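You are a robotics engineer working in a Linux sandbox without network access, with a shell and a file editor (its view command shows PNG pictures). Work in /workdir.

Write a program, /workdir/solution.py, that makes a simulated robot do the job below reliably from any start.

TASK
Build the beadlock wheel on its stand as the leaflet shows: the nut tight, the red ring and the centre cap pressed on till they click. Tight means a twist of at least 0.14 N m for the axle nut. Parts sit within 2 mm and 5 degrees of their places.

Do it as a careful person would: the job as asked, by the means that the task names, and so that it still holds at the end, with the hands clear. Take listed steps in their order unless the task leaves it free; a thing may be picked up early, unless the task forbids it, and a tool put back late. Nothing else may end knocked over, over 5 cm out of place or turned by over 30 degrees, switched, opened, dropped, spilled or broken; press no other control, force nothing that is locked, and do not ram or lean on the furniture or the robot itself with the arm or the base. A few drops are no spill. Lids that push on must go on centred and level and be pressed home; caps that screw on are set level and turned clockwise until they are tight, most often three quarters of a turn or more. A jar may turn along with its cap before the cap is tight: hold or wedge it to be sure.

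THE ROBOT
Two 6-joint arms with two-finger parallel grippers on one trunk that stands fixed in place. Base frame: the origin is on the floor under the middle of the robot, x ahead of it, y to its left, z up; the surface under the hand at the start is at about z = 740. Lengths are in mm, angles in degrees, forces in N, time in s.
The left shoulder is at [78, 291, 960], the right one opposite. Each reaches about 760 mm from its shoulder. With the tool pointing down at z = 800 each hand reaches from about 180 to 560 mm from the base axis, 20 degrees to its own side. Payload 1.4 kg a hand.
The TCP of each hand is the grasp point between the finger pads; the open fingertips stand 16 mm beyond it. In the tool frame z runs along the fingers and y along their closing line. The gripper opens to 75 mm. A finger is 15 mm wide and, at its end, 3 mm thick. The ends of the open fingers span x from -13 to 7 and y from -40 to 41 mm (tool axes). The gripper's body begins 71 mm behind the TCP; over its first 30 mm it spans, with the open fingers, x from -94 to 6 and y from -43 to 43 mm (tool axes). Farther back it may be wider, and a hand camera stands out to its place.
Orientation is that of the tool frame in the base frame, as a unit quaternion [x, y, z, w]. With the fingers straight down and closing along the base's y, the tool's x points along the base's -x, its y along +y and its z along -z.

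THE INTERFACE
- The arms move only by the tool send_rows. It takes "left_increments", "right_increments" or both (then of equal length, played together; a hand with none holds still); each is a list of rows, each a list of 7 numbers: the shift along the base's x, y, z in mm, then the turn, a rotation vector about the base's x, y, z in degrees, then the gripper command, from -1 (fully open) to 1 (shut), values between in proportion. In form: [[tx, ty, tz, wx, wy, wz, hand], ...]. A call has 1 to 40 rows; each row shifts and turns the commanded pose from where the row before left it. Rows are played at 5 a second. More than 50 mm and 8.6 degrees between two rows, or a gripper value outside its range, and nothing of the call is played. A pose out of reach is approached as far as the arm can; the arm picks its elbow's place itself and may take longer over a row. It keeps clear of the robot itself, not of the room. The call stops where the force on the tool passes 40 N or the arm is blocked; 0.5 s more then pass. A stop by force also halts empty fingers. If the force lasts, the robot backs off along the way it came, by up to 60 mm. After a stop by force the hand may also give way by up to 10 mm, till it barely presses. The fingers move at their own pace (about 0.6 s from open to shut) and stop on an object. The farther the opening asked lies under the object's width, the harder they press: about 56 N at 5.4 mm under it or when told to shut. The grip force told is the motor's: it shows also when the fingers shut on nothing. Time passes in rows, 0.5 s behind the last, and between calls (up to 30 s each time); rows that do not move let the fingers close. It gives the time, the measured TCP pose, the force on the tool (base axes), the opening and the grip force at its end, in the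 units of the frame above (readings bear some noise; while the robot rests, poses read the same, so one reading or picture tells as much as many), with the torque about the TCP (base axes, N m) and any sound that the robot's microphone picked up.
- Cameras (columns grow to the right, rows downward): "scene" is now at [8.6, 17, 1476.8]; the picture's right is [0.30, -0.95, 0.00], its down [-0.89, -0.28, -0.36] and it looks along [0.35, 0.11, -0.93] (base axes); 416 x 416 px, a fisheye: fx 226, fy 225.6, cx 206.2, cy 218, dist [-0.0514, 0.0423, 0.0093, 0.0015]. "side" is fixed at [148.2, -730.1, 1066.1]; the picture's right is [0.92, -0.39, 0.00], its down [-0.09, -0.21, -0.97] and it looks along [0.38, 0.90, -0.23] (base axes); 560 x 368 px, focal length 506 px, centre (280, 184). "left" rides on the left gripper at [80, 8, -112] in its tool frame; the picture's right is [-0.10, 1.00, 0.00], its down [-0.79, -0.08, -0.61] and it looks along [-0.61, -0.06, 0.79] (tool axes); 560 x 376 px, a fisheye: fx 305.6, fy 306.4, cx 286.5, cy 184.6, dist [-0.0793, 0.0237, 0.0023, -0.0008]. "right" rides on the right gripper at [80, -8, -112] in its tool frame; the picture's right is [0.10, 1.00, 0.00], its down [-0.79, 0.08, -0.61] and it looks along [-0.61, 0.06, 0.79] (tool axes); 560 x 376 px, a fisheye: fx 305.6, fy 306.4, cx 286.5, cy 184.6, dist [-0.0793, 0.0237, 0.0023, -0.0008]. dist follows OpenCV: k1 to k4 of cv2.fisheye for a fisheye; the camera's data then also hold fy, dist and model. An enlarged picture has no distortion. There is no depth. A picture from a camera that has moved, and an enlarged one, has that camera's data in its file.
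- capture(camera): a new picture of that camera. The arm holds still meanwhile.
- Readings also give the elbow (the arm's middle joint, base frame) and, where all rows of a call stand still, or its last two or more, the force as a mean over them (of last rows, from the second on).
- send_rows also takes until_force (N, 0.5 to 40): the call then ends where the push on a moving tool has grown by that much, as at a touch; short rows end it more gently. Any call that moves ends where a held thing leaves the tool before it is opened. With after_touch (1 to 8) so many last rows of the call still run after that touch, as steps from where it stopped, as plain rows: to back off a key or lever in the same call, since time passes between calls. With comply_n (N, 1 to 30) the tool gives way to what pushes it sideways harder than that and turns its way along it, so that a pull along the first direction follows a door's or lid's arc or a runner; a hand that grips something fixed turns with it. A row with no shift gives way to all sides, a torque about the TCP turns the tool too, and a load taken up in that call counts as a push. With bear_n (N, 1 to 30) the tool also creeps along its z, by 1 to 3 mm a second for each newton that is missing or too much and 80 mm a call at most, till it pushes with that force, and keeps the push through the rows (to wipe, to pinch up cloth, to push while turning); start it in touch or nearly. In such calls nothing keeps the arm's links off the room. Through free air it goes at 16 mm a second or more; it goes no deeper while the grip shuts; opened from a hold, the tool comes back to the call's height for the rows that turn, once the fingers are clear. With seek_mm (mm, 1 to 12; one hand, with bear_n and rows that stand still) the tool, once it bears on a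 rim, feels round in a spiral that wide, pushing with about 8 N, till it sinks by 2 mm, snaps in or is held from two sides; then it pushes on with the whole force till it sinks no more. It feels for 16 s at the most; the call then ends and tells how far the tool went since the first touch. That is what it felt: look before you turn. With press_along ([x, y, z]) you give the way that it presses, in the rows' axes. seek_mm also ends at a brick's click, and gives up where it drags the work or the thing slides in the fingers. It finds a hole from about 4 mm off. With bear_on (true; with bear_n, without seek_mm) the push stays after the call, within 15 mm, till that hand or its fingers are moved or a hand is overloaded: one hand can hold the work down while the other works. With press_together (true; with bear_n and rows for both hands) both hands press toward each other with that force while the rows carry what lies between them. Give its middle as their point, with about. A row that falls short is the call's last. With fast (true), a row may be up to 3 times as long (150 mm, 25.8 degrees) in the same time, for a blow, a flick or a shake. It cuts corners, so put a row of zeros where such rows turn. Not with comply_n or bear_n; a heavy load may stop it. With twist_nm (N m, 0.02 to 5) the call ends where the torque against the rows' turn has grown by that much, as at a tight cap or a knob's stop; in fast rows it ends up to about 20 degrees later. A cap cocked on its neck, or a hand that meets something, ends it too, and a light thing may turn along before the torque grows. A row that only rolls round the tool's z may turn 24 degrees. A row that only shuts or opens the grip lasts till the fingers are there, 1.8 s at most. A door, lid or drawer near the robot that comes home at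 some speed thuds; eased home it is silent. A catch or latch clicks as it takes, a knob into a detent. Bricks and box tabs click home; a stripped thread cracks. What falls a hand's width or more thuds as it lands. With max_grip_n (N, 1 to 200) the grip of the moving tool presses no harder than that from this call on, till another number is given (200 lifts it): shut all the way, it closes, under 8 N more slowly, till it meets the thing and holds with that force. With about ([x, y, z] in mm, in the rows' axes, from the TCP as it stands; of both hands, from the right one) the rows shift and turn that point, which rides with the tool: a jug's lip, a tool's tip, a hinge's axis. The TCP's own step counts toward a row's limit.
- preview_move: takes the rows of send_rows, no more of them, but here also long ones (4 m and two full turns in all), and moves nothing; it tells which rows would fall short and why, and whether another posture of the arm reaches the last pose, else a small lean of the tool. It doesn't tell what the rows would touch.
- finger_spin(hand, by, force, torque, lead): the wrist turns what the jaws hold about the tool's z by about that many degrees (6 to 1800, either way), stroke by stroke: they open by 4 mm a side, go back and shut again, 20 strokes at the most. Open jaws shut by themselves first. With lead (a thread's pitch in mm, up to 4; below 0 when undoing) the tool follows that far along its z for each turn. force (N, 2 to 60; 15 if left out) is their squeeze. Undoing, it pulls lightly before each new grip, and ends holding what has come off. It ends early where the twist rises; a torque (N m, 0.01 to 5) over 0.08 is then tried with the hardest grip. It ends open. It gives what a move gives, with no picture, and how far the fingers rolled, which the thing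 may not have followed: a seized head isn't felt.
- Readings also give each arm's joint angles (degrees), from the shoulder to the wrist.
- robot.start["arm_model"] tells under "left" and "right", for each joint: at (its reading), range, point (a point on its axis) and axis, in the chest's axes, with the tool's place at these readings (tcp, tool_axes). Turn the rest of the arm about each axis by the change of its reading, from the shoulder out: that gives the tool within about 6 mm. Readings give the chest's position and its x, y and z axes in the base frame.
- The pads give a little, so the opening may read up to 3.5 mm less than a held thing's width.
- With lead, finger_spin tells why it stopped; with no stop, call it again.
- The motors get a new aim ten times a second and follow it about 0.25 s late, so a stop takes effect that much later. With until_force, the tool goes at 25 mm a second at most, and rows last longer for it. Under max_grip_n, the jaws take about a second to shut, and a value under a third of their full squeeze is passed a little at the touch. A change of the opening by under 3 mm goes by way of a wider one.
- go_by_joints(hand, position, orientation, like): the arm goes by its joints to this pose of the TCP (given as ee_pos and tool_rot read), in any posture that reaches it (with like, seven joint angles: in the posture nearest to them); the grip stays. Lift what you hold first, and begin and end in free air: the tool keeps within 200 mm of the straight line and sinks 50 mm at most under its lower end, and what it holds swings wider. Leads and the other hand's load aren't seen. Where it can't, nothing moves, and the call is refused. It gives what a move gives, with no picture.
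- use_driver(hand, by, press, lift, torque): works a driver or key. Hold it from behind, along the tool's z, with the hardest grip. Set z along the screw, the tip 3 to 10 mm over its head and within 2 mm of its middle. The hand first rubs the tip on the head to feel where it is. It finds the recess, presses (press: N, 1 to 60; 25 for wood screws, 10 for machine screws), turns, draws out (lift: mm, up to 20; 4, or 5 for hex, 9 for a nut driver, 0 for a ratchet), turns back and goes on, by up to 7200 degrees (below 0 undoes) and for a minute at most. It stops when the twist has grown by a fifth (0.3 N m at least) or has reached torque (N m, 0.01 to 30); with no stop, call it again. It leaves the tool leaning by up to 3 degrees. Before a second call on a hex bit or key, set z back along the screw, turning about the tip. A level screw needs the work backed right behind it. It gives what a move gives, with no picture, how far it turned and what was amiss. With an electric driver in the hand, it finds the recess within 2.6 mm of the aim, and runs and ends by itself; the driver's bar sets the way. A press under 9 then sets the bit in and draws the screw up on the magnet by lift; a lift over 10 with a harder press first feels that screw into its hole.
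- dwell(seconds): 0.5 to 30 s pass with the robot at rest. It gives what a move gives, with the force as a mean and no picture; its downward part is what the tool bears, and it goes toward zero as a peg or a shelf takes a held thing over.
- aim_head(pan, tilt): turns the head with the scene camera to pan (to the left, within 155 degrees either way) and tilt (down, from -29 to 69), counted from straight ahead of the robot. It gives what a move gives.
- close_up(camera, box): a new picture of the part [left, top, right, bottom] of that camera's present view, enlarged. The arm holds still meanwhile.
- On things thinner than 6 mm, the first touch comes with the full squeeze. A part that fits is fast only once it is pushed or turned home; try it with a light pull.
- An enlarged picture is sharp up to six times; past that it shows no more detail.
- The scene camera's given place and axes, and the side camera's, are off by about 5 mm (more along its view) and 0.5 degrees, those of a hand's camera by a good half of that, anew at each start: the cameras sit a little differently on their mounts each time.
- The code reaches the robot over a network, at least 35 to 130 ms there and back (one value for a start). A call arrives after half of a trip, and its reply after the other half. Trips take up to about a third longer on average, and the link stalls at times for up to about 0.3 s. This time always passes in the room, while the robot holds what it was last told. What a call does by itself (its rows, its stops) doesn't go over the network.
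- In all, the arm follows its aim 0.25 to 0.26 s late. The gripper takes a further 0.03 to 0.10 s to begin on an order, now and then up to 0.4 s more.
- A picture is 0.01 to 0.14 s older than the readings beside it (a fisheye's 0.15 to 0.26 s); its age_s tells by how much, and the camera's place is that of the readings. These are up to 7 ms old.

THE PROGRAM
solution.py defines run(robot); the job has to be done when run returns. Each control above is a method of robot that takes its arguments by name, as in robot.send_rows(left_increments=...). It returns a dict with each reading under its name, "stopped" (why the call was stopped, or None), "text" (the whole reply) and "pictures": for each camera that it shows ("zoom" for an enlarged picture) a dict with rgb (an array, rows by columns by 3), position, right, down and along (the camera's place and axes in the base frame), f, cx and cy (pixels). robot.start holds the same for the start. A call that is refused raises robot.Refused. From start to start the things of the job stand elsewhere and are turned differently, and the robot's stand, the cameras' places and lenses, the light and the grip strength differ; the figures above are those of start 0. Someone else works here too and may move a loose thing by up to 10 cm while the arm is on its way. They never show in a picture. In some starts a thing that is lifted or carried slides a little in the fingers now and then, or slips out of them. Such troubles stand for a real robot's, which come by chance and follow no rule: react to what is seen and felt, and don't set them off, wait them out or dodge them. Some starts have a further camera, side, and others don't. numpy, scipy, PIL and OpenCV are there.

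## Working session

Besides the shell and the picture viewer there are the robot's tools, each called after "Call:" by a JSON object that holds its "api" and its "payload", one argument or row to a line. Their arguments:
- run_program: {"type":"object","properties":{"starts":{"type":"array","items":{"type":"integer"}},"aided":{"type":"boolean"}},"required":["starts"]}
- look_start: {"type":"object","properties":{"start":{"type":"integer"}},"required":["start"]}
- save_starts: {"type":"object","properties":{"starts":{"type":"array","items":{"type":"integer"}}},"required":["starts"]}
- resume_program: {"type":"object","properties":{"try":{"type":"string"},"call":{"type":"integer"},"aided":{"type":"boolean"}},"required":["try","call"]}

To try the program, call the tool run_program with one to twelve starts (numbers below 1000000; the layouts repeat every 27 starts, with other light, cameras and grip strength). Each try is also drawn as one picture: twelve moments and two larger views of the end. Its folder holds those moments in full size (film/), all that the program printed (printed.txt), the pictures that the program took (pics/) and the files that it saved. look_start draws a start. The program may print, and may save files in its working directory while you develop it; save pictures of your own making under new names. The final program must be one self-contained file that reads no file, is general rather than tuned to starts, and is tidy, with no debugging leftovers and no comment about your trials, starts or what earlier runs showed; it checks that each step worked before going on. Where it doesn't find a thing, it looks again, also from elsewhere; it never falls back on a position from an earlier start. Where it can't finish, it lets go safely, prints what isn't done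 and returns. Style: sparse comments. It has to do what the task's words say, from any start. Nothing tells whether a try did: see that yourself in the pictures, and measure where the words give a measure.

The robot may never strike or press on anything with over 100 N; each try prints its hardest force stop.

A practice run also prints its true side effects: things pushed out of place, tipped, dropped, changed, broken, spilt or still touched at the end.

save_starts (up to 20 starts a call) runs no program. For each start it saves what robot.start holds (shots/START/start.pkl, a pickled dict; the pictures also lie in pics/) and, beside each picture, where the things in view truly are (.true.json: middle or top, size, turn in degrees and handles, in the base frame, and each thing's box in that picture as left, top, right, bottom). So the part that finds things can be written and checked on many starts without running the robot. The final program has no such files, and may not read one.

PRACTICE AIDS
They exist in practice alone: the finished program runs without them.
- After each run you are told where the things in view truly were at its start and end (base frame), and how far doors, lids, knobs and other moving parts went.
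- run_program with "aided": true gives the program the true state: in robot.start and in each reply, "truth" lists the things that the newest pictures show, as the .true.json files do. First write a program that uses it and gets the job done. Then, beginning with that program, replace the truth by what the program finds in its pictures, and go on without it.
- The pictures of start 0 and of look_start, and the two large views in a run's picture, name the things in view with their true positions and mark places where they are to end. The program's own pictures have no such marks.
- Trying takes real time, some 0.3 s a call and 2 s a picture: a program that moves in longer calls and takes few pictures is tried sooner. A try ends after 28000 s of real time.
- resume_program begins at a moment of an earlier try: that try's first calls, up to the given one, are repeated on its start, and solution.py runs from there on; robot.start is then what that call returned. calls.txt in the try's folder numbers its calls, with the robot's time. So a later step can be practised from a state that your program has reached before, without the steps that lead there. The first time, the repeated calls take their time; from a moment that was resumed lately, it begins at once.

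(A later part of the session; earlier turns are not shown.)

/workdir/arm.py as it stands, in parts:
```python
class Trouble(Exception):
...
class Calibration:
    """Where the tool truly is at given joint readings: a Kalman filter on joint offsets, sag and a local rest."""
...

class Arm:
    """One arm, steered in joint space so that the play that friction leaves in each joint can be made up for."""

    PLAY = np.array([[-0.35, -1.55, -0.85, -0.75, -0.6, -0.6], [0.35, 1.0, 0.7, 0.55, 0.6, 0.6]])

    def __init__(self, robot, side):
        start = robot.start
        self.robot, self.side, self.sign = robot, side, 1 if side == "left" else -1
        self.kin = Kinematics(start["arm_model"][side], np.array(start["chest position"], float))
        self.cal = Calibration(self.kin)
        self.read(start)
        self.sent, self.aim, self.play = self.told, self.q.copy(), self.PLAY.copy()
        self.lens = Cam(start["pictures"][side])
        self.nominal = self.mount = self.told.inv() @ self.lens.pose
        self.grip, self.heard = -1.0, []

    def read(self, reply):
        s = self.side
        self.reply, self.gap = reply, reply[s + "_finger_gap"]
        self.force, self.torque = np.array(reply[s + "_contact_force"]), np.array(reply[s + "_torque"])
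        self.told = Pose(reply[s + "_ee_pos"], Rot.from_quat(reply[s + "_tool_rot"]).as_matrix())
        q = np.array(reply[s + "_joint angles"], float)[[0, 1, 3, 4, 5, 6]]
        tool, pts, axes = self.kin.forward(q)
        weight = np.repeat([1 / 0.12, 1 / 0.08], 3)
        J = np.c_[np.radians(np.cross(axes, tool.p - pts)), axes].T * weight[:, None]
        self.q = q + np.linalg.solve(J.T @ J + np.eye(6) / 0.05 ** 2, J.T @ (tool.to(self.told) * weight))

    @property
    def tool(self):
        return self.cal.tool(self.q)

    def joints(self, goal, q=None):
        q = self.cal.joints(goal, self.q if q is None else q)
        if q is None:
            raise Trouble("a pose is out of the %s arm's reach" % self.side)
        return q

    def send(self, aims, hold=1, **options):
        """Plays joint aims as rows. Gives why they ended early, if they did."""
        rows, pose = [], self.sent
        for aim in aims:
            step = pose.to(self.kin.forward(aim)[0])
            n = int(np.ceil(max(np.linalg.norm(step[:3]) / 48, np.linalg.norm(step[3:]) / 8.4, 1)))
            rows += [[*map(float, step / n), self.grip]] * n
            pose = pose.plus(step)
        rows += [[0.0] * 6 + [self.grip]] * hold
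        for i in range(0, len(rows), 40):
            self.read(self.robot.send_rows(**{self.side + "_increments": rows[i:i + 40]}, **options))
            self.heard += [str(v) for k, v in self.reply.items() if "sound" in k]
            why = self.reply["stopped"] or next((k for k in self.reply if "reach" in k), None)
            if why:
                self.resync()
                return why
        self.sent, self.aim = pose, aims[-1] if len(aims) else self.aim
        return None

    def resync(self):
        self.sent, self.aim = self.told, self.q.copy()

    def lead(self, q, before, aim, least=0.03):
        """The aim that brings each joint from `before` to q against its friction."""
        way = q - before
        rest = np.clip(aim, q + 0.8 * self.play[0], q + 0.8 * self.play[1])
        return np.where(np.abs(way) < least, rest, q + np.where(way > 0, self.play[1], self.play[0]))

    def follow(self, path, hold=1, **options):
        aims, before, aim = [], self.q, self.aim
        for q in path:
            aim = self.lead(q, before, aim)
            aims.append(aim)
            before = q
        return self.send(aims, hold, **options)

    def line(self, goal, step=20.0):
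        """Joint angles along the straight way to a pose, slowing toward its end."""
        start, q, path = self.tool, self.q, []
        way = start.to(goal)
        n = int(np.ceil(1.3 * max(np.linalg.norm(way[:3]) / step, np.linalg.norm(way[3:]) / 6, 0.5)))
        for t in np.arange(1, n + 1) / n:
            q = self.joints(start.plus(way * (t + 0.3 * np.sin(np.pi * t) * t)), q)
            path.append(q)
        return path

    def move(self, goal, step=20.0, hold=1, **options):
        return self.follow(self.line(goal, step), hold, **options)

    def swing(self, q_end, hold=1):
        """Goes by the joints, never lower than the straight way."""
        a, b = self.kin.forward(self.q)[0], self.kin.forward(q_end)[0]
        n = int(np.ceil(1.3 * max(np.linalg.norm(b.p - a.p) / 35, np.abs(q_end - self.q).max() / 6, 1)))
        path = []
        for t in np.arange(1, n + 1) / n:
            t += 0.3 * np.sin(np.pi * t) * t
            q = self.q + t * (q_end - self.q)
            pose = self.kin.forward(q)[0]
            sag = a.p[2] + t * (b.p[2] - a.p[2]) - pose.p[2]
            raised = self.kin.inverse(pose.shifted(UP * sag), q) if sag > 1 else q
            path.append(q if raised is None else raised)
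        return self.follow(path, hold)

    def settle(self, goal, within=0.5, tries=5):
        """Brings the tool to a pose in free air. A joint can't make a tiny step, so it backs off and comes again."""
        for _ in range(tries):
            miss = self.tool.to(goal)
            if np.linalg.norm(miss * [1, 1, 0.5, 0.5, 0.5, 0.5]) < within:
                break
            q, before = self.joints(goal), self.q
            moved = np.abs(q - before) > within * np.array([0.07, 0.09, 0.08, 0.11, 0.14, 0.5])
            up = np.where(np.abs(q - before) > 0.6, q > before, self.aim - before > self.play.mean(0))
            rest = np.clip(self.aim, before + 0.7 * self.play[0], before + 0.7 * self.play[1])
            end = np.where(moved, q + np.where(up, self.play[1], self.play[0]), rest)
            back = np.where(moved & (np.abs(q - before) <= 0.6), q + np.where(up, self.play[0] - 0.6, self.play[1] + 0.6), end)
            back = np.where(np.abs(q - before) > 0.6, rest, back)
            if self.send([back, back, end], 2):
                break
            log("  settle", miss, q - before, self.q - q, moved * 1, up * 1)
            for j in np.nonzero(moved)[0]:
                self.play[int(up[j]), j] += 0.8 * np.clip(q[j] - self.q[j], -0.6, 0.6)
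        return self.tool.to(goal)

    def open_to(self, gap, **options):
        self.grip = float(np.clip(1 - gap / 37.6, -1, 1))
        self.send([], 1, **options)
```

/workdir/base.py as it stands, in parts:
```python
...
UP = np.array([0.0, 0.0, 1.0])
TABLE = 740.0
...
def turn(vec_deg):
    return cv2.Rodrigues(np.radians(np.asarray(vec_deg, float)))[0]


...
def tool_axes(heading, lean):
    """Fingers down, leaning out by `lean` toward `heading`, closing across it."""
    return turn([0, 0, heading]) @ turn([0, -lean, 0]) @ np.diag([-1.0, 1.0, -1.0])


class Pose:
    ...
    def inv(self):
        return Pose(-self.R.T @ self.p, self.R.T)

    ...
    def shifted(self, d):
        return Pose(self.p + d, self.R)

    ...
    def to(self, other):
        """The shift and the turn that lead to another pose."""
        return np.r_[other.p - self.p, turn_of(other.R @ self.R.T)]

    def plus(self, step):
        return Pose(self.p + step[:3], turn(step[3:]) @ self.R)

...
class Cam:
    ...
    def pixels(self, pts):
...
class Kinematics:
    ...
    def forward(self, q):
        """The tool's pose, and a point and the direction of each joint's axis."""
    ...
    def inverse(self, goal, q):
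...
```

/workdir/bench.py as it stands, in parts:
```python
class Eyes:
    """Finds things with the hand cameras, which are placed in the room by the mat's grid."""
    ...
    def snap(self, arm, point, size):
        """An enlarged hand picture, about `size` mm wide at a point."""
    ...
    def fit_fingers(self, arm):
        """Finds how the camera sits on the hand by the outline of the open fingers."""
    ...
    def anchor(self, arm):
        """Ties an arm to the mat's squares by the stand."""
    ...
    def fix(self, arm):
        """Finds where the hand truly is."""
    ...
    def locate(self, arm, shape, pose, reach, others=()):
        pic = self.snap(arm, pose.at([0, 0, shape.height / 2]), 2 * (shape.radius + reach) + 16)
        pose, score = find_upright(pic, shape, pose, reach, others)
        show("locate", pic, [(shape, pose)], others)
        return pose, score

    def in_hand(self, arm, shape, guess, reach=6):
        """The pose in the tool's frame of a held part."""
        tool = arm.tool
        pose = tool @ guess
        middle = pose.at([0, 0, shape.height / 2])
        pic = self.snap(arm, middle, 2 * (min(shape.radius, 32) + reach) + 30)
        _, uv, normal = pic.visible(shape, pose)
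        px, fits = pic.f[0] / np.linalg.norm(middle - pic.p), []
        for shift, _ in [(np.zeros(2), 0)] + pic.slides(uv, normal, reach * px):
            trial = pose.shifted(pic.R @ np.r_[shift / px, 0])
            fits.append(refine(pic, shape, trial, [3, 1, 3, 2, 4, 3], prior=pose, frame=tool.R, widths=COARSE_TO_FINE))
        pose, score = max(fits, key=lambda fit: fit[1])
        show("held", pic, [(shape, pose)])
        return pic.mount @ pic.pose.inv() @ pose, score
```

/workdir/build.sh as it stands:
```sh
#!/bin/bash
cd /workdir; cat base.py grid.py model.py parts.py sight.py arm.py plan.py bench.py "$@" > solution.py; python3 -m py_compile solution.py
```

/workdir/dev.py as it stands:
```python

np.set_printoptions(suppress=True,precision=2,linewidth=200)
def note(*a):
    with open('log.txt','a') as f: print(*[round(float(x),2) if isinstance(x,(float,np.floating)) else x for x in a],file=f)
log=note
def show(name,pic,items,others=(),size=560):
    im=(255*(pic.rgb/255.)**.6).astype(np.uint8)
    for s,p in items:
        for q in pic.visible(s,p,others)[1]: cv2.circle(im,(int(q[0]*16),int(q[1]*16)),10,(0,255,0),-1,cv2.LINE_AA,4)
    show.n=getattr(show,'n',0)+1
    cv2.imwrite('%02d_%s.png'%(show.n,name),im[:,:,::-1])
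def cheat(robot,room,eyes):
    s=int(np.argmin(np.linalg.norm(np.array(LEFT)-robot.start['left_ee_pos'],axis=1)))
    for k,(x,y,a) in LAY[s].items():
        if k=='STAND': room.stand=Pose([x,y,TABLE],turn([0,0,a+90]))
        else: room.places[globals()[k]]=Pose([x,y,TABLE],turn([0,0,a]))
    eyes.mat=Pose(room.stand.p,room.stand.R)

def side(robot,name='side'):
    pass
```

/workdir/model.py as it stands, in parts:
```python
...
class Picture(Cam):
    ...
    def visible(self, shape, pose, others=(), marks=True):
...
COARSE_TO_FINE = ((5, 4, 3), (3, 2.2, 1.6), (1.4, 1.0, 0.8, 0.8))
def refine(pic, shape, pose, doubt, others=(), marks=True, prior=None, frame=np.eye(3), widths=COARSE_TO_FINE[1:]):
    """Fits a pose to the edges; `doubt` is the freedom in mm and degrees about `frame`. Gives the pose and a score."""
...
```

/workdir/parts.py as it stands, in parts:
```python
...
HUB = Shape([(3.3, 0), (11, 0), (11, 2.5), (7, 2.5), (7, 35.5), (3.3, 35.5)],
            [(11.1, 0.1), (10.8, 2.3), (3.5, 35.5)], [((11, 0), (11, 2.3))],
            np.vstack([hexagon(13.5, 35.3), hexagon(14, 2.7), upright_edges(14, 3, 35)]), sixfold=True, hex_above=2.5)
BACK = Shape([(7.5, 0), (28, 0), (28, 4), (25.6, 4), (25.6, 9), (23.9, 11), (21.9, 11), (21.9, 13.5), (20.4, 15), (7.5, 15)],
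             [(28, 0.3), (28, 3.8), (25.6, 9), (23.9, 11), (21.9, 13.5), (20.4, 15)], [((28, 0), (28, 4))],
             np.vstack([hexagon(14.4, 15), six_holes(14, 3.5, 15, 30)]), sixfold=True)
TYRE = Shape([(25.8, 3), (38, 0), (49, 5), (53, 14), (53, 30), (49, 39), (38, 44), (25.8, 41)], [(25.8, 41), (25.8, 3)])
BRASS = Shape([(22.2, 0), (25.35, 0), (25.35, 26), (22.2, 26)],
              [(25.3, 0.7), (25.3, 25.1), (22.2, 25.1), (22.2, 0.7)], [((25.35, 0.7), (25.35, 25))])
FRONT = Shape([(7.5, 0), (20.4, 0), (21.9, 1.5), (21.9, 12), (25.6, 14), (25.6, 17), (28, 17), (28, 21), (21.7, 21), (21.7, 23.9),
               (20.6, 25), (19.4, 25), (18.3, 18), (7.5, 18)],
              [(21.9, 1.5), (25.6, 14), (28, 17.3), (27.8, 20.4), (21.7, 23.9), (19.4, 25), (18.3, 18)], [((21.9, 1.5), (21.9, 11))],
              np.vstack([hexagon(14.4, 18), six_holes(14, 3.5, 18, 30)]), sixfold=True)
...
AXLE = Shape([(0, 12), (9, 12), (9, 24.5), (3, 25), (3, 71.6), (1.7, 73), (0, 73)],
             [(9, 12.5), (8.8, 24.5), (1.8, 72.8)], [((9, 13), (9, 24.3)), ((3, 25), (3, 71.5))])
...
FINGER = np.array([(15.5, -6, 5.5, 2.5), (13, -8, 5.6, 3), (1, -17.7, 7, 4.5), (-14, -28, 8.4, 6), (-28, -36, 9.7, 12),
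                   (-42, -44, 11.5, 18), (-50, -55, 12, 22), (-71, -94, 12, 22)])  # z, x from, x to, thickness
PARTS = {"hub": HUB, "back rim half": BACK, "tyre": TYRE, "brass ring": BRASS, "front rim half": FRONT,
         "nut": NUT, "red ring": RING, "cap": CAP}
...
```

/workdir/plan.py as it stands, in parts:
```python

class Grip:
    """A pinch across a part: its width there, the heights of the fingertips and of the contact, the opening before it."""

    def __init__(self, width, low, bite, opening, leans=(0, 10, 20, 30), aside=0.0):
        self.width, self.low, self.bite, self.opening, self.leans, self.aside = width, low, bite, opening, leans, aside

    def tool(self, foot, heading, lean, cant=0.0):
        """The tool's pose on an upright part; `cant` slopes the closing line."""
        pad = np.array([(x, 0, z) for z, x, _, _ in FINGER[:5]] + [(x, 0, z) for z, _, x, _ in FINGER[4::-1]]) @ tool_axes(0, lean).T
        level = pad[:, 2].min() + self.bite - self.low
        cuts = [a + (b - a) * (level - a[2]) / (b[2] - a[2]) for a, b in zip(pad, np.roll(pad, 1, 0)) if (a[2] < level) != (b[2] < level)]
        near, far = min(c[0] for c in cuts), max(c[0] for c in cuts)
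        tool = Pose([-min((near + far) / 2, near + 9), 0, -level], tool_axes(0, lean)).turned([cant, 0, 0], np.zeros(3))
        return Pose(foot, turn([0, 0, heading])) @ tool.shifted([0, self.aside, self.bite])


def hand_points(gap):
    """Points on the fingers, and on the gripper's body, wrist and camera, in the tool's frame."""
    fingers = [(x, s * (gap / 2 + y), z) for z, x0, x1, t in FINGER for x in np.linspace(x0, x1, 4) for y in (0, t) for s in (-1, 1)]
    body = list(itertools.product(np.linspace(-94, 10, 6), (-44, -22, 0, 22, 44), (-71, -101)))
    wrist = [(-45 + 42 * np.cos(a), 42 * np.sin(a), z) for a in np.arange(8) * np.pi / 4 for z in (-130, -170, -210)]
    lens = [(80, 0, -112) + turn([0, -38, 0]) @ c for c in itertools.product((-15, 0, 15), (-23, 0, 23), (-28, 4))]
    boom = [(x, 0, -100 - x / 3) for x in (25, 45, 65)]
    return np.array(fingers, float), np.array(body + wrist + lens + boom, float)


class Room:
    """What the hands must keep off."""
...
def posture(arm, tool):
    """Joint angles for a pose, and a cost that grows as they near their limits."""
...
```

```bash
cd /workdir && cat > t20.py <<'EOF'
from util import *
D=pickle.load(open('runs/013_start2/D.pkl','rb'))
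st=pickle.load(open(f'shots/2/start.pkl','rb'));K=Kinematics(st['arm_model']['left'],np.array(st['chest position']))
for d in D:
    tool,pts,ax=K.forward(d['q']);J=np.c_[np.cross(ax,tool.p-pts)/1000,ax]
    if d['tag'].startswith(('down','wait')): print(d['tag'],(d['aim']-d['q'])[1:4],d['p'].round(1))
    else: print(d['tag'][:8],(d['aim']-d['q'])[1:4],'tau',(J@np.r_[d['F'],d['T']])[1:4],'F',d['F'].round(1),d['p'].round(1),None if d['see'] is None else d['see'][[0,1,2,4]].round(1))
EOF
python3 t20.py
```

```text
down1 [ 0.85  0.59 -1.21] [386.1 239.7 774.7]
down1 [ 0.64  0.88 -1.63] [385.8 240.3 774.7]
down1 [ 0.72  0.59 -1.2 ] [385.9 240.3 774.1]
down1 [ 0.64  0.66 -1.33] [385.6 240.1 773.9]
down2 [ 0.93  0.48 -0.92] [386.7 238.6 774.6]
down2 [ 0.76  0.49 -0.77] [387.  239.1 773.6]
down2 [ 0.96  0.32 -0.7 ] [386.7 239.  774.2]
down2 [ 1.    0.05 -0.8 ] [384.7 239.9 773.8]
down4 [ 1.19  0.5  -0.57] [389.1 238.9 775.8]
down4 [ 1.09  0.58 -0.68] [389.  239.  775.6]
down4 [ 1.1   0.57 -0.61] [389.2 239.2 775.6]
down4 [ 1.06  0.79 -0.87] [389.5 239.  776.2]
down10 [ 1.43  0.15 -0.26] [388.9 239.3 776. ]
down10 [ 0.89  0.79 -0.78] [389.3 238.5 775.1]
down10 [ 1.13  0.67 -0.73] [389.5 238.7 776.1]
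down10 [ 1.04  0.52 -0.47] [389.3 239.6 775. ]
wait [ 1.02  0.52 -0.48] [389.2 239.6 774.9]
touch [ 1.15 -1.1  -0.74] tau [0.2  1.41 1.1 ] F [-4.   1.6  2.1] [388.1 239.4 755.7] [-0.3  2.3  0.1  0.2]
F2 None [ 1.56 -0.87 -0.88] tau [-0.4   1.27  1.27] F [-4.5  2.   4.2] [388.1 239.3 755.6] [-0.2  2.4  0.4  0.2]
F4 None [ 1.96 -0.59 -1.12] tau [-1.18  0.45  0.96] F [-3.1  1.5  5.6] [388.  239.4 755.5] [-0.2  2.2  0.4  0.2]
F6 None [ 2.27 -0.21 -1.45] tau [-1.63  0.47  1.22] F [-3.8  1.8  7.5] [387.9 239.3 755.4] [-0.   2.3  0.4  0.1]
F9 None [ 2.91  0.11 -1.66] tau [-2.58 -0.4   0.99] F [-2.4  1.4  9.6] [387.9 239.4 755.2] [0.1 2.2 0.6 0.1]
F13 None [ 3.74  0.58 -1.97] tau [-3.64 -0.72  1.25] F [-3.   1.5 13.2] [387.8 239.  755. ] [ 0.3  2.4  0.9 -0.1]
F18 None [ 4.65  1.34 -2.58] tau [-5.23 -1.68  1.28] F [-2.1  1.8 17.8] [387.7 238.9 754.7] [0.5 2.6 1.1 0. ]
F25 None [ 6.14  2.11 -3.18] tau [-7.43 -3.19  1.1 ] F [-0.7  1.1 23.4] [387.3 239.3 754.4] [ 0.6  2.4  1.7 -0.1]
F12 None [ 3.26  0.92 -2.43] tau [-3.74 -0.78  1.29] F [-2.8  1.8 13.6] [387.9 239.1 755.1] [ 0.3  2.5  0.9 -0. ]
F0 None [ 0.69 -0.3  -1.64] tau [-1.51 -0.25  0.57] F [-1.3  0.8  5.6] [388.4 239.2 755.9] [-0.4  2.4  0.2  0.2]
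down1 [ 1.32  0.05 -0.7 ] [556.  214.9 776.1]
down1 [ 1.3   0.12 -0.91] [555.6 215.5 776.1]
down1 [ 1.09  0.63 -1.19] [556.7 215.  776.6]
down1 [ 1.11  0.44 -1.  ] [556.5 215.1 776. ]
down2 [ 1.02  0.62 -1.12] [556.7 215.2 776. ]
down2 [ 1.24  0.18 -0.57] [557.1 215.1 776.1]
down2 [ 1.1   0.45 -0.79] [557.4 215.3 776.1]
down2 [ 1.01  0.66 -1.07] [557.2 215.4 776.2]
down4 [ 1.13  0.54 -0.8 ] [558.  215.4 776.7]
down4 [ 1.68 -0.08 -0.24] [558.  212.9 778.8]
down4 [ 1.11  0.96 -1.08] [558.8 213.1 778.3]
down4 [ 1.64 -0.13 -0.18] [557.8 213.1 778.3]
down10 [ 1.48  0.44 -0.68] [558.6 213.  779.3]
down10 [ 1.5   0.25 -0.39] [558.8 213.2 778.8]
down10 [ 1.57  0.36 -0.7 ] [558.2 212.8 779.7]
down10 [ 1.67 -0.11 -0.39] [557.2 212.9 778.6]
wait [ 1.64 -0.12 -0.38] [557.  212.9 778.2]
touch [ 1.64 -0.66 -0.52] tau [-0.35  0.35  0.51] F [-2.2 -0.   1.7] [561.3 215.  761.6] [ 0.2 -0.4 -0.  -0. ]
F2 None [ 1.81 -0.32 -0.09] tau [-1.5  -0.52  0.15] F [-1.4 -0.2  3.6] [560.6 215.2 757.1] [ 0.1  0.1  0.2 -0.1]
F4 None [2.45 0.09 0.  ] tau [-2.05 -0.23  0.67] F [-3.7  0.6  5.8] [560.5 215.1 756.8] [ 0.3  0.2  0.5 -0.1]
F6 None [3.1  0.48 0.04] tau [-3.04 -0.8   0.55] F [-3.6  0.5  7.8] [560.  215.  756.4] [ 0.8  0.1  0.9 -0.2]
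F9 None [4.11 1.02 0.23] tau [-4.37 -1.57  0.41] F [-3.4  0.8 10.4] [559.7 214.9 755.9] [ 1.1  0.2  1.4 -0.3]
F13 None [5.47 1.74 0.54] tau [-6.53 -3.19 -0.13] F [-1.4  0.2 14.2] [559.6 214.9 755.4] [ 1.3  0.1  2.1 -0.4]
F18 None [7.12 2.62 0.83] tau [-9.03 -4.37 -0.16] F [-2.2  0.3 19.7] [558.8 214.5 754.3] [ 1.9  0.4  2.8 -0.4]
F25 None [9.4  3.66 1.23] tau [-12.24  -5.71  -0.06] F [-3.8  0.7 27. ] [556.5 214.9 751.6] [ 4.2  0.1  5.4 -1. ]
F12 None [5.07 1.6  0.4 ] tau [-6.69 -2.57  0.45] F [-4.7  0.5 15.6] [559.5 215.1 755.2] [ 1.5 -0.   2.  -0.3]
F0 None [ 1.08 -0.54 -0.32] tau [-1.75 -0.22  0.53] F [-3.3  0.2  4.8] [560.9 215.1 757.6] [-0.1 -0.3 -0.   0. ]
```

```bash
cd /workdir && cat runs/013_start2/log.txt; python3 - <<'EOF'
import pickle,numpy as np
np.set_printoptions(suppress=True,precision=2,linewidth=170)
D=pickle.load(open('/workdir/runs/013_start2/D.pkl','rb'))
for d in D[8:20]+D[35:46]: print(d['tag'],(d['aim']-d['q'])[[0,4,5]],d['q'][[0,4,5]],d['see'])
EOF
```

```text
fingers [-4.04 -0.78 -0.3 ] 0.86
anchor [ 2.31 -5.37  0.38 -1.56  0.22  2.61] [ 5.35 -4.39  0.  ] 0.07 0.64
fix [ 1.04 -1.46 -0.43 -0.17 -0.3  -0.16] 3 [0.18 0.16 0.14]
fix [-0.21  0.9  -0.53  0.02 -0.13 -0.05] 5 [0.17 0.15 0.13]
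fix [ 0.96 -2.07 -0.31 -0.14  0.1  -0.33] 9 [0.26 0.22 0.3 ]
fix [-0.66  0.28  0.09 -0.01 -0.01  0.05] 2 [0.19 0.18 0.34]
down4 [ 0.1  -0.42 -0.49] [10.96 90.99 -2.32] None
down4 [ 0.12 -0.46  0.26] [10.93 91.03 -2.13] None
down4 [0.09 0.41 0.46] [10.97 91.12 -2.32] None
down4 [ 0.13 -0.42  0.44] [10.93 90.98 -2.3 ] None
down10 [ 0.16 -0.44  0.44] [10.9 91.  -2.3] None
down10 [ 0.04 -0.44  0.37] [11.01 91.   -2.23] None
down10 [ 0.07 -0.44  0.45] [10.99 91.01 -2.31] None
down10 [0.17 0.41 0.45] [10.89 91.11 -2.31] None
wait [0.17 0.42 0.45] [10.89 91.11 -2.31] None
touch [ 0.18 -0.63  0.32] [11.03 91.04 -2.2 ] [-0.26  2.29  0.06  0.24  0.22  0.33]
F2 None [ 0.17 -0.68  0.33] [11.04 91.04 -2.19] [-0.25  2.38  0.35  0.26  0.15  0.36]
F4 None [ 0.2  -0.68  0.34] [11.01 90.98 -2.2 ] [-0.16  2.23  0.41  0.23  0.19  0.31]
down4 [-0.25 -0.49  0.35] [10.15 91.   -2.01] None
down4 [ 0.01 -0.48  0.38] [10.43 91.   -2.03] None
down4 [ 0.04 -0.48 -0.48] [10.4  90.99 -2.11] None
down4 [ 0.03 -0.48  0.34] [10.4  90.97 -2.  ] None
down10 [ 0.02 -0.49 -0.49] [10.41 91.   -2.11] None
down10 [0.04 0.37 0.32] [10.4  91.08 -1.97] None
down10 [-0.01 -0.48 -0.5 ] [10.44 90.98 -2.1 ] None
down10 [-0.01 -0.47 -0.51] [10.45 90.98 -2.09] None
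wait [-0.02 -0.47 -0.51] [10.45 90.98 -2.09] None
touch [-0.24 -0.4  -0.46] [10.14 90.91 -2.12] [ 0.18 -0.39 -0.01 -0.06 -0.01 -0.02]
F2 None [-0.23 -0.48 -0.44] [10.13 90.93 -2.12] [ 0.09  0.14  0.2   0.01 -0.05  0.03]
```

```bash
cd /workdir && python3 - <<'EOF'
s=open('arm.py').read()
a=s.index('class Arm:')
s=s[:a]+'''class Arm:
    """One arm, steered in joint space so that the lag that friction leaves in each joint can be made up for."""

    LAG = np.array([[-0.25, -1.55, -0.8, -0.7, -0.45, -0.45], [0.25, 1.2, 0.55, 0.55, 0.45, 0.45]])
    STIFFNESS = np.array([80, 80, 80, 40, 10, 10])

    def __init__(self, robot, side):
        start = robot.start
        self.robot, self.side, self.sign = robot, side, 1 if side == "left" else -1
        self.kin = Kinematics(start["arm_model"][side], np.array(start["chest position"], float))
        self.cal = Calibration(self.kin)
        self.read(start)
        self.sent, self.aim = self.told, self.q.copy()
        self.lens = Cam(start["pictures"][side])
        self.nominal = self.mount = self.told.inv() @ self.lens.pose
        self.grip, self.heard = -1.0, []

    def read(self, reply):
        s = self.side
        self.reply, self.gap = reply, reply[s + "_finger_gap"]
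        self.force, self.torque = np.array(reply[s + "_contact_force"]), np.array(reply[s + "_torque"])
        self.told = Pose(reply[s + "_ee_pos"], Rot.from_quat(reply[s + "_tool_rot"]).as_matrix())
        q = np.array(reply[s + "_joint angles"], float)[[0, 1, 3, 4, 5, 6]]
        tool, pts, axes = self.kin.forward(q)
        weight = np.repeat([1 / 0.12, 1 / 0.08], 3)
        J = np.c_[np.radians(np.cross(axes, tool.p - pts)), axes].T * weight[:, None]
        self.q = q + np.linalg.solve(J.T @ J + np.eye(6) / 0.05 ** 2, J.T @ (tool.to(self.told) * weight))

    @property
    def tool(self):
        return self.cal.tool(self.q)

    def bearing(self, point):
        return np.degrees(np.arctan2(point[1] - self.kin.pts[0, 1], point[0] - self.kin.pts[0, 0]))

    def joints(self, goal, q=None):
        q = self.cal.joints(goal, self.q if q is None else q)
        if q is None:
            raise Trouble("a pose is out of the %s arm's reach" % self.side)
        return q

    def send(self, aims, hold=1, **options):
        """Plays joint aims as rows. Gives why they ended early, if they did."""
        rows, pose = [], self.sent
        for aim in aims:
            step = pose.to(self.kin.forward(aim)[0])
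            n = int(np.ceil(max(np.linalg.norm(step[:3]) / 48, np.linalg.norm(step[3:]) / 8.4, 1)))
            rows += [[*map(float, step / n), self.grip]] * n
            pose = pose.plus(step)
        rows += [[0.0] * 6 + [self.grip]] * hold
        for i in range(0, len(rows), 40):
            self.read(self.robot.send_rows(**{self.side + "_increments": rows[i:i + 40]}, **options))
            self.heard += [line for line in self.reply["text"].splitlines() if "sound" in line or "click" in line]
            why = self.reply["stopped"] or next((k for k in self.reply if "reach" in k), None)
            if why:
                note("STOPPED", why)
                self.sent, self.aim = self.told, self.q.copy()
                return why
        self.sent, self.aim = pose, aims[-1] if len(aims) else self.aim
        return None

    def leads(self, path):
        """Aims that carry each joint along a path against its friction."""
        aims, mark, lag = [], self.q, self.LAG.mean(0)
        for q in path:
            moves = np.abs(q - mark) > 0.12
            lag = np.where(moves, np.where(q > mark, self.LAG[1], self.LAG[0]), lag)
            mark = np.where(moves, q, mark)
            aims.append(q + lag)
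        return aims

    def give(self, force, torque=(0, 0, 0)):
        """How far the aims must lie off the joints for the tool to bear with a force and a torque."""
        tool, pts, axes = self.kin.forward(self.q)
        return np.degrees((np.cross(axes, tool.p - pts) @ force / 1000 + axes @ torque) / self.STIFFNESS)

    def line(self, goal, step=20.0, start=None, q=None):
        """Joint angles along the straight way to a pose, slowing toward its end."""
        start, path = start or self.tool, []
        way = start.to(goal)
        n = int(np.ceil(1.3 * max(np.linalg.norm(way[:3]) / step, np.linalg.norm(way[3:]) / 6, 0.5)))
        for t in np.arange(1, n + 1) / n:
            q = self.joints(start.plus(way * (t + 0.3 * np.sin(np.pi * t) * t)), q)
            path.append(q)
        return path

    def move(self, goal, step=20.0, hold=1):
        return self.send(self.leads(self.line(goal, step)), hold)

    def rise(self, by, step=20.0, hold=1):
        return self.move(self.tool.shifted(UP * by), step, hold)

    def dive(self, goal, height, press=0.0):
        """Comes down on a pose from a height above it, always from the same side, so that each dive errs alike."""
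        aside = turn([0, 0, self.bearing(goal.p)])[:, 1] * 3
        top = goal.shifted(UP * height + aside)
        path = self.line(top, 12)
        n = int(np.ceil(height / 4))
        for i in range(1, n + 1):
            path.append(self.joints(goal.shifted(UP * height * (1 - i / n) + aside * max(0, 1 - i / 2)), path[-1]))
        aims = self.leads(path)
        return self.send(aims + [aims[-1] + self.give(-UP * press)] * (press > 0), 2)

    def swing(self, q_end, hold=1):
        """Goes by the joints, never lower than the straight way."""
        a, b = self.kin.forward(self.q)[0], self.kin.forward(q_end)[0]
        n = int(np.ceil(1.3 * max(np.linalg.norm(b.p - a.p) / 35, np.abs(q_end - self.q).max() / 6, 1)))
        path = []
        for t in np.arange(1, n + 1) / n:
            t += 0.3 * np.sin(np.pi * t) * t
            q = self.q + t * (q_end - self.q)
            pose = self.kin.forward(q)[0]
            sag = a.p[2] + t * (b.p[2] - a.p[2]) - pose.p[2]
            raised = self.kin.inverse(pose.shifted(UP * sag), q) if sag > 1 else q
            path.append(q if raised is None else raised)
        return self.send(self.leads(path), hold)

    def press(self, force, rows=3):
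        """Bears straight down from where the tool stands."""
        end = self.q + self.LAG.mean(0) + self.give(-UP * force) + np.sign(self.give(-UP)) * np.ptp(self.LAG, axis=0) * [0, 0.5, 0.3, 0, 0, 0]
        return self.send([self.aim + (end - self.aim) * t for t in np.arange(1, rows + 1) / rows], 2)

    def relax(self):
        return self.send([self.q + self.LAG.mean(0)])

    def open_to(self, gap, hold=2, **options):
        self.grip = float(np.clip(1 - gap / 37.6, -1, 1))
        self.send([], hold, **options)
'''
open('arm.py','w').write(s)
s=open('plan.py').read()
a=s.index('class Grip:');b=s.index('def hand_points')
s=s[:a]+'''class Pinch:
    """A grip across a part: its width there, the opening before it, the heights of the fingertips and of the contact."""

    def __init__(self, width, opening, low, bite, feel=False):
        self.width, self.opening, self.low, self.bite, self.feel = width, opening, low, bite, feel
        self.leans = (0, 10, 20, 30, 40, 50)

    def tool(self, foot, heading, lean):
        edge = [(x, 0, z) for z, x, _, _ in FINGER[:5]] + [(x, 0, z) for z, _, x, _ in FINGER[4::-1]]
        pad = np.array(edge) @ tool_axes(0, lean).T
        level = pad[:, 2].min() + self.bite - self.low
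        cuts = [a[0] + (b - a)[0] * (level - a[2]) / (b - a)[2] for a, b in zip(pad, np.roll(pad, 1, 0)) if (a[2] < level) != (b[2] < level)]
        middle = min(np.mean(cuts), min(cuts) + 9)
        return Pose(foot, turn([0, 0, heading])) @ Pose([-middle, 0, self.bite - level], tool_axes(0, lean))

    def gap(self, lean):
        return self.width


class WallPinch:
    """A grip on the tyre's wall, one finger in the bore. The sign of the lean tells which; the tool leans toward the bore."""

    opening, low, feel = 52, 16, False
    leans = (-45, -37, -28, -18, -8, 8, 18, 28, 37, 45)

    def tips(self, lean):
        c, s = np.cos(np.radians(lean)), abs(np.sin(np.radians(lean)))
        drop = np.clip((9 + 27 * s) / c, 17, 33)
        return np.array([52.5 - 0.25 * max(drop - 27, 0), 41 - drop]), c, s

    def gap(self, lean):
        (r, z), c, s = self.tips(lean)
        return (r - 23.8) * c + (41 - z) * s

    def tool(self, foot, heading, lean):
        outer, c, s = self.tips(lean)
        r, z = outer + self.gap(lean) / 2 * np.array([-c, s]) + 15.5 * np.array([s, c])
        return Pose(foot, turn([0, 0, heading])) @ Pose([-3.5, -np.sign(lean) * r, z], turn([lean, 0, 0]) @ tool_axes(0, 0))


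'''+s[b:]
open('plan.py','w').write(s)
s=open('bench.py').read()
s=s.replace("def in_hand(self, arm, shape, guess, reach=6):","def in_hand(self, arm, shape, guess, reach=6, others=()):").replace("_, uv, normal = pic.visible(shape, pose)\n","_, uv, normal = pic.visible(shape, pose, others)\n").replace("[3, 1, 3, 2, 4, 3], prior","[3, 1, 3, 2, 4, 3], others, prior").replace('show("held", pic, [(shape, pose)])','show("held", pic, [(shape, pose)], others)')
open('bench.py','w').write(s)
EOF
cat > ehelp.py <<'EOF'

def travel(a,goal):
    top=max(TABLE+135,goal.p[2])
    if a.tool.p[2]<top-10: a.rise(top-a.tool.p[2],hold=0)
    a.swing(posture(a,goal.shifted(UP*(top-goal.p[2])))[0],0)
    a.move(goal,hold=2)
def pick(a,eyes,room,sh,grip,heading,lean):
    P=room.places[sh];up=sh.height-grip.low+8
    a.open_to(grip.opening)
    travel(a,grip.tool(P.p,heading,lean).shifted(UP*(up+10)))
    eyes.fix(a)
    P,sc=eyes.locate(a,sh,P,15);note('locate',P.p,P.yaw,sc)
    if sh is HUB: heading+=(P.yaw-heading+30)%60-30
    goal=grip.tool(P.p,heading,lean);bias=np.zeros(3)
    for i in range(2):
        a.dive(goal.shifted(UP*up+bias),14);eyes.fix(a);m=a.tool.to(goal.shifted(UP*up));bias+=m[:3];note('above',m)
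        if np.linalg.norm(m[:3])<1: break
    a.dive(goal.shifted(bias),up+14,1.5*grip.feel);note('down',a.tool.to(goal),a.force)
    a.relax()
    guess=a.tool.inv()@P
    a.open_to(0,4);note('gap',a.gap,a.tool.to(goal),a.force)
    if sh is not TYRE: guess.p[1]=0
    a.rise(40,hold=2)
    held,sc=eyes.in_hand(a,sh,guess);note('held',guess.to(held),sc,a.gap)
    del room.places[sh]
    return held
def peek(robot,room):
    cam=Cam(robot.start['pictures']['side']) if 'side' in robot.start['pictures'] else peek.cam
    u,v=cam.pixels(room.stand.at([0,0,55]));im=robot.close_up(camera='side',box=[int(u-47),int(v-47),int(u+47),int(v+47)])['pictures']['zoom']['rgb']
    show.n=getattr(show,'n',0)+1;cv2.imwrite('%02d_side.png'%show.n,(255*(im[:,:,::-1]/255.)**.6).astype(np.uint8))
def enter(a,eyes,room,sh,held,y0,mouth,built,depth=3,press=2):
    def at(z): return Pose(room.stand.p+[0,0,z],turn([0,0,y0]))
    travel(a,at(88)@held.inv());eyes.fix(a)
    h2,sc=eyes.in_hand(a,sh,held);note('held',held.to(h2),sc);held=h2
    bias=np.zeros(3)
    for k in range(4):
        for i in range(4):
            a.dive((at(mouth+4)@held.inv()).shifted(bias),14 if i+k else 88-mouth-4);eyes.fix(a)
            h2,sc=eyes.in_hand(a,sh,held,2,built);d=held.to(h2)
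            m=(a.tool@h2).to(at(mouth+4));bias+=(a.tool@held).to(at(mouth+4))[:3];held=h2;note(' rehearse',m,'held',d,sc)
            if np.linalg.norm(m[:2])<.6: break
        a.dive((at(mouth-depth)@held.inv()).shifted(bias),18+depth,press)
        eyes.fix(a);h2,sc=eyes.in_hand(a,sh,held,4,built);P=a.tool@h2
        note(' try',P.p-room.stand.p,P.tilt,a.force,'held',held.to(h2),sc);held=h2
        if P.p[2]-TABLE<mouth-2.5: break
    return held,at,bias
def keep(name,A,eyes,room,**k):
    import pickle
    d=dict(arms=[{k:(v.__dict__ if k in('mount','nominal','sent','told') else v) for k,v in a.__dict__.items() if k in('mount','nominal','sent','aim','grip')} for a in A],x=[(a.cal.x,a.cal.P) for a in A],mat=eyes.mat.__dict__,stand=room.stand.__dict__,places={n:room.places[s].__dict__ for n,s in PARTS.items() if s in room.places},**k)
    pickle.dump(d,open(name+'.pkl','wb'));note('KEEP',name,A[0].reply['time'])
def restore(robot,path,s):
    import pickle
    d=pickle.load(open(path,'rb'));st=pickle.load(open(f'/workdir/shots/{s}/start.pkl','rb'))
    robot.start['pictures']=st['pictures']
    room=Room();eyes=Eyes(robot,room);A=[Arm(robot,'left'),Arm(robot,'right')]
    for a,v,x in zip(A,d['arms'],d['x']):
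        for k,w in v.items(): setattr(a,k,Pose(**w) if isinstance(w,dict) else w)
        a.cal.x,a.cal.P=x
    eyes.mat=Pose(**d['mat']);room.stand=Pose(**d['stand']);room.places={PARTS[n]:Pose(**p) for n,p in d['places'].items()}
    return A,eyes,room,d
EOF
cat > e8.py <<'EOF'

def run(robot):
    room=Room();eyes=Eyes(robot,room);cheat(robot,room,eyes)
    A=[Arm(robot,'left'),Arm(robot,'right')]
    for a in A: a.swing(a.joints(Pose([215,340*a.sign,990],tool_axes(14*a.sign,0))))
    a=A[0];S=room.stand.p
    a.swing(posture(a,Pose(S+[0,0,140],tool_axes(a.bearing(S),20)))[0],3)
    eyes.fit_fingers(a);eyes.anchor(a)
    yaw=None;built=[(AXLE,room.stand)]
    for sh,grip,lean,dh,mouth,end,let in((HUB,Pinch(14,32,17,27),0,0,73,26,26),(BACK,Pinch(56,72,0,2,True),0,0,50.5,17.5,17.5),(TYRE,WallPinch(),-18,70,29.5,18.5,18.5),
            (BRASS,Pinch(50.7,66,17,21.5),10,0,59.5,28.5,47),(FRONT,Pinch(43.4,49,21,23,True),0,0,54.5,42.5,42.5)):
        note('=====',[k for k,v in PARTS.items() if v is sh])
        P=room.places[sh];h=a.bearing(P.p)+dh
        if sh is HUB: h+=(P.yaw-h+30)%60-30
        held=pick(a,eyes,room,sh,grip,h,lean)
        y0=(a.tool@held).yaw+a.bearing(room.stand.p)+dh-h
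        if yaw is not None and sh.sixfold: y0+=(yaw-y0+30)%60-30
        held,at,bias=enter(a,eyes,room,sh,held,y0,mouth,built)
        a.send(a.leads(a.line((at(let)@held.inv()).shifted(bias),5)),1);note('lowered',(a.tool@held).p-S,a.force)
        for F in (3,8)[:1+(let==end)]: a.press(F);note('press',F,(a.tool@held).p-S,a.force,a.heard)
        peek(robot,room)
        a.relax();a.open_to(min(grip.gap(lean)+12,75),4)
        a.rise(95-a.tool.p[2]+TABLE+15,10,2);eyes.fix(a)
        P=Pose(room.stand.p+[0,0,end],turn([0,0,y0]))
        pic=eyes.snap(a,P.at([0,0,sh.height-5]),110)
        p,sc=refine(pic,sh,P,[.5,.5,4,1,1,10],built,widths=COARSE_TO_FINE);show('placed',pic,[(sh,p)],built);note('placed',p.p-room.stand.p,p.yaw-y0,sc)
        if sh.sixfold: yaw=p.yaw
        built.append((sh,Pose(P.p,p.R)))
        a.send([],1);keep('k%d'%len(built),A,eyes,room,yaw=yaw)
EOF
./build.sh devdata.py dev.py ehelp.py e8.py
```

```text
(no output)
```

Call:
{"api": "run_program", "payload": {
  "starts": [2]
}}

```text
start 2: the program crashed; ended at 213 s after 168 calls; force stops 0; side effects: none; picture: runs/014_start2/film.png
truly, at the start (base frame, mm): hexagon hub middle [350.0, 168.0, 758.0], turned -35.0 degrees; back rim half middle [320.0, 329.0, 748.0], turned 13.0 degrees; brass weight ring middle [381.0, -103.0, 753.0], turned 50.0 degrees; crawler tyre middle [472.0, 311.0, 762.0], turned -101.0 degrees; front rim half middle [467.0, 32.0, 753.0], turned -161.0 degrees; axle nut middle [365.0, 72.0, 748.0], turned -16.0 degrees; beadlock ring middle [583.0, 102.0, 743.0], turned -93.0 degrees; centre cap middle [312.0, 68.0, 745.0], turned -90.0 degrees; wheel stand middle [465.0, 165.0, 776.0], turned -90.0 degrees; printed bumper middle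 [420.0, -185.0, 749.0], turned -6.0 degrees; brown mailer left inner wall middle [402.0, -299.0, 741.0], turned to -0.0 degrees (shut 90.0, open 0.0); brown mailer left wall top middle [402.0, -330.0, 741.0], turned to -0.0 degrees (shut 90.0, open 0.0); brown mailer left front ear middle [323.0, -373.0, 741.0], turned to -0.0 degrees (shut 90.0, open 0.0); brown mailer left outer wall middle [402.0, -363.0, 741.0], turned to -0.0 degrees (shut 90.0, open 0.0); door lever middle [139.0, 572.0, 1021.0], turned to -0.0 degrees (shut 0.0, open 40.0); wheel leaflet middle [740.0, 110.0, 873.0], turned -90.0 degrees
truly, at the end (base frame, mm): hexagon hub middle [465.0, 165.0, 784.0], turned -17.0 degrees; back rim half middle [465.0, 165.0, 765.0], turned -17.0 degrees; brass weight ring middle [381.0, -103.0, 753.0], turned 50.0 degrees; crawler tyre middle [465.0, 165.0, 782.0], turned -123.0 degrees; front rim half middle [467.0, 32.0, 753.0], turned -161.0 degrees; axle nut middle [365.0, 72.0, 748.0], turned -16.0 degrees; beadlock ring middle [583.0, 102.0, 743.0], turned -93.0 degrees; centre cap middle [312.0, 68.0, 745.0], turned -90.0 degrees; wheel stand middle [465.0, 165.0, 776.0], turned -90.0 degrees; brown mailer left front ear middle [323.0, -373.0, 741.0], turned to -0.0 degrees (shut 90.0, open 0.0); brown mailer front wall middle [322.0, -480.0, 741.0], turned to 0.0 degrees (shut 90.0, open 0.0); wheel leaflet middle [740.0, 110.0, 873.0], turned -90.0 degrees; brown mailer left wall top middle [402.0, -330.0, 741.0], turned to -0.0 degrees (shut 90.0, open 0.0); brown mailer left outer wall middle [402.0, -363.0, 741.0], turned to -0.0 degrees (shut 90.0, open 0.0); brown mailer left inner wall middle [402.0, -299.0, 741.0], turned to -0.0 degrees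 (shut 90.0, open 0.0); brown mailer middle [402.0, -480.0, 741.0], turned -90.0 degrees
truly, parts that move: brown mailer left inner wall turns from 90 (shut) to 0 (open) degrees: -0 at the start, -0 to -0 on the way, -0 at the end; brown mailer left wall top turns from 90 (shut) to 0 (open) degrees: -0 at the start, -0 to -0 on the way, -0 at the end; brown mailer left front ear turns from 90 (shut) to 0 (open) degrees: -0 at the start, -0 to -0 on the way, -0 at the end; brown mailer left outer wall turns from 90 (shut) to 0 (open) degrees: -0 at the start, -0 to -0 on the way, -0 at the end; door lever turns from 0 (shut) to 40 (open) degrees: -0 at the start, -0 to -0 on the way, -0 at the end; door turns from 0 (shut) to 100 (open) degrees: 0 at the start, 0 to 0 on the way, 0 at the end; brown mailer front wall turns from 90 (shut) to 0 (open) degrees: 0 at the start, 0 to 0 on the way, 0 at the end
Traceback (most recent call last):
  File "solution.py", line 1077, in run
    held=pick(a,eyes,room,sh,grip,h,lean)
  File "solution.py", line 1012, in pick
    travel(a,grip.tool(P.p,heading,lean).shifted(UP*(up+10)))
    ~~~~~~^^^^^^^^^^^^^^^^^^^^^^^^^^^^^^^^^^^^^^^^^^^^^^^^^^^
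  File "solution.py", line 1007, in travel
    a.swing(posture(a,goal.shifted(UP*(top-goal.p[2])))[0],0)
    ~~~~~~~^^^^^^^^^^^^^^^^^^^^^^^^^^^^^^^^^^^^^^^^^^^^^^^^^^
  File "solution.py", line 763, in swing
    a, b = self.kin.forward(self.q)[0], self.kin.forward(q_end)[0]
                                        ~~~~~~~~~~~~~~~~^^^^^^^
  File "solution.py", line 129, in forward
    for a, p, d in zip(self.axes, self.pts, np.radians(q - self.q0)):
                                                       ~~^~~~~~~~~
TypeError: unsupported operand type(s) for -: 'NoneType' and 'float'
```

```bash
cd /workdir && grep -v "^fix" runs/014_start2/log.txt | cut -c1-170; ls runs/014_start2/*.png | wc -l
```

```text
fingers [-3.94 -0.95 -0.22] 0.88
anchor [ 2.47 -5.26  0.37 -1.59  0.24  2.6 ] [ 5.33 -4.37  0.  ] 0.09 0.65
===== ['hub']
locate [351.38 166.65 740.  ] -34.55 0.47
above [ 1.11 -1.37  1.99 -0.08 -0.34  0.08]
above [-1.59  0.23 -1.1   0.07  0.05  0.02]
down [ 0.41  1.25 -0.37 -0.04 -0.04 -0.16] [1.9 0.4 1.4]
gap 13.2 [ 0.24  1.13 -0.74 -0.04 -0.04 -0.1 ] [-1.2  0.9  0.3]
held [ 1.21  0.12 -0.41  0.67 -1.73 -0.94] 0.51 13.2
held [ 0.03 -0.62 -0.14  0.02  0.51 -0.23] 0.56
no fix
 rehearse [ 1.79  2.33  4.85 -0.5  -1.48  0.04] held [-0.65  0.3   1.03 -0.17  0.61  0.05] 0.51
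no fix
 rehearse [-2.6  -0.66 -3.14  0.24 -0.02 -0.18] held [ 0.48 -0.14  0.48  0.17 -0.03 -0.07] 0.44
 rehearse [-0.46 -2.93  0.7  -0.52 -0.81 -0.27] held [ 0.76 -0.16 -0.94 -0.18  0.77  0.01] 0.48
 rehearse [-1.22 -0.61 -0.6   0.47  1.16 -0.07] held [-1.27 -0.34  0.67  0.16 -1.14  0.13] 0.45
no fix
 try [-1.04 -1.58 71.66] 0.25 [ 4.6 -0.3  6.4] held [ 0.12  0.37 -0.15 -0.14  0.32  0.01] 0.49
 rehearse [ 1.41  2.03 -0.6  -0.16  0.24 -0.01] held [-0.33 -0.02  0.49  0.   -0.02 -0.02] 0.49
 rehearse [-0.15  2.59  0.88  0.01  0.29  0.08] held [ 0.18  0.19  0.02 -0.08 -0.   -0.06] 0.5
no fix
 rehearse [-0.98 -0.71 -0.42 -0.11 -0.05  0.03] held [-0.1   0.03  0.09  0.07  0.05  0.1 ] 0.48
 rehearse [ 1.65 -0.01  1.35 -0.35  0.02 -0.14] held [ 0.17 -0.47  0.06  0.05 -0.07 -0.16] 0.48
no fix
 try [ 0.19 -0.62 66.38] 0.24 [ 1.1 -0.2  1.1] held [ 0.05  0.2  -0.25 -0.05  0.01  0.33] 0.47
lowered [ 1.17  1.21 27.34] [ 0.1 -0.1  1.4]
press 3 [ 0.45  0.79 25.3 ] [-3.3  1.6  4.4] []
press 8 [ 0.37  0.33 24.56] [-2.8  2.  10.2] []
placed [ 0.58 -0.48 25.15] 0.63 0.62
KEEP k2 91.2
===== ['back rim half']
locate [319.77 329.34 740.  ] 13.48 0.68
above [-0.31  0.03  2.13  0.11 -0.15 -0.03]
above [ 0.1   0.09 -0.18  0.11 -0.2  -0.09]
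down [ 1.32  0.24 -0.6   0.1  -0.6  -0.15] [2.  0.1 5.9]
gap 54.5 [ 1.27 -0.27 -0.96 -0.1  -0.6  -0.14] [-0.2  1.   0.2]
held [-0.48 -0.14  0.16 -0.08 -0.43  0.81] 0.58 54.5
held [-0.42 -0.01 -0.2   0.08  0.04 -0.19] 0.57
 rehearse [-1.26  0.06  0.7  -0.01  0.04 -0.5 ] held [ 0.26  0.04 -0.25  0.03  0.02 -0.23] 0.57
 rehearse [-0.18 -0.17  0.37 -0.05  0.04 -0.75] held [-0.    0.    0.11 -0.04  0.   -0.39] 0.56
 try [-0.61  0.04 41.34] 0.17 [ 1.1 -0.3  1. ] held [-0.16 -0.09 -0.07  0.12 -0.12  0.82] 0.57
lowered [ 0.37 -0.26 18.68] [ 0.5 -0.3  0.7]
press 3 [-0.34  0.38 16.97] [-3.6  1.7  4.5] []
press 8 [-0.35  0.06 16.17] [-3.3  2.3 10.5] []
placed [-0.53 -0.02 18.05] 0.52 0.71
KEEP k3 149.3
===== ['tyre']
locate [470.82 311.65 740.  ] -101.0 0.66
above [ 0.11  1.5   1.72  0.07 -0.1   0.02]
above [-0.4   0.21  0.21  0.01 -0.21  0.05]
down [ 0.51 -0.07 -0.18 -0.05 -0.13  0.2 ] [0.2 0.3 1.7]
gap 29.5 [-0.05  0.27 -0.79 -0.    0.03  0.24] [-1.4  1.5  3.6]
held [-0.3  -2.03 -7.03  0.3  -0.17  0.03] 0.25 28.6
held [-0.3  -1.26 -0.67  2.35 -1.14  0.32] 0.29
 rehearse [ 3.64 -0.56  3.88  2.32  0.54  0.04] held [ 1.72 -0.2  -0.    2.75  1.01 -0.05] 0.44
 rehearse [-2.87  0.98  1.51  2.25  3.35  0.17] held [ 0.48 -2.58  1.6   4.81 -0.43  0.17] 0.59
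 rehearse [-3.86  1.74  1.92  1.62  0.86  0.1 ] held [-1.12 -2.4   2.86  2.19  0.46  0.02] 0.78
 rehearse [-1.47 -0.36  1.19 -0.61 -0.14 -0.04] held [-1.01 -0.38  0.92 -0.23 -0.59  0.03] 0.82
 try [-2.58  0.02 23.18] 0.9 [0.5 0.4 1.5] held [ 0.82 -0.18 -1.38  0.36  0.63 -0.03] 0.92
lowered [ 1.67  0.35 23.56] [ 2.   0.6 -0.1]
press 3 [-0.48  2.21 17.99] [-1.6  0.8  3.5] []
press 8 [-0.65  3.83 16.58] [-2.   0.9 10.7] []
placed [-0.51  0.09 19.5 ] -0.05 0.72
KEEP k4 210.9
===== ['brass ring']
34
```

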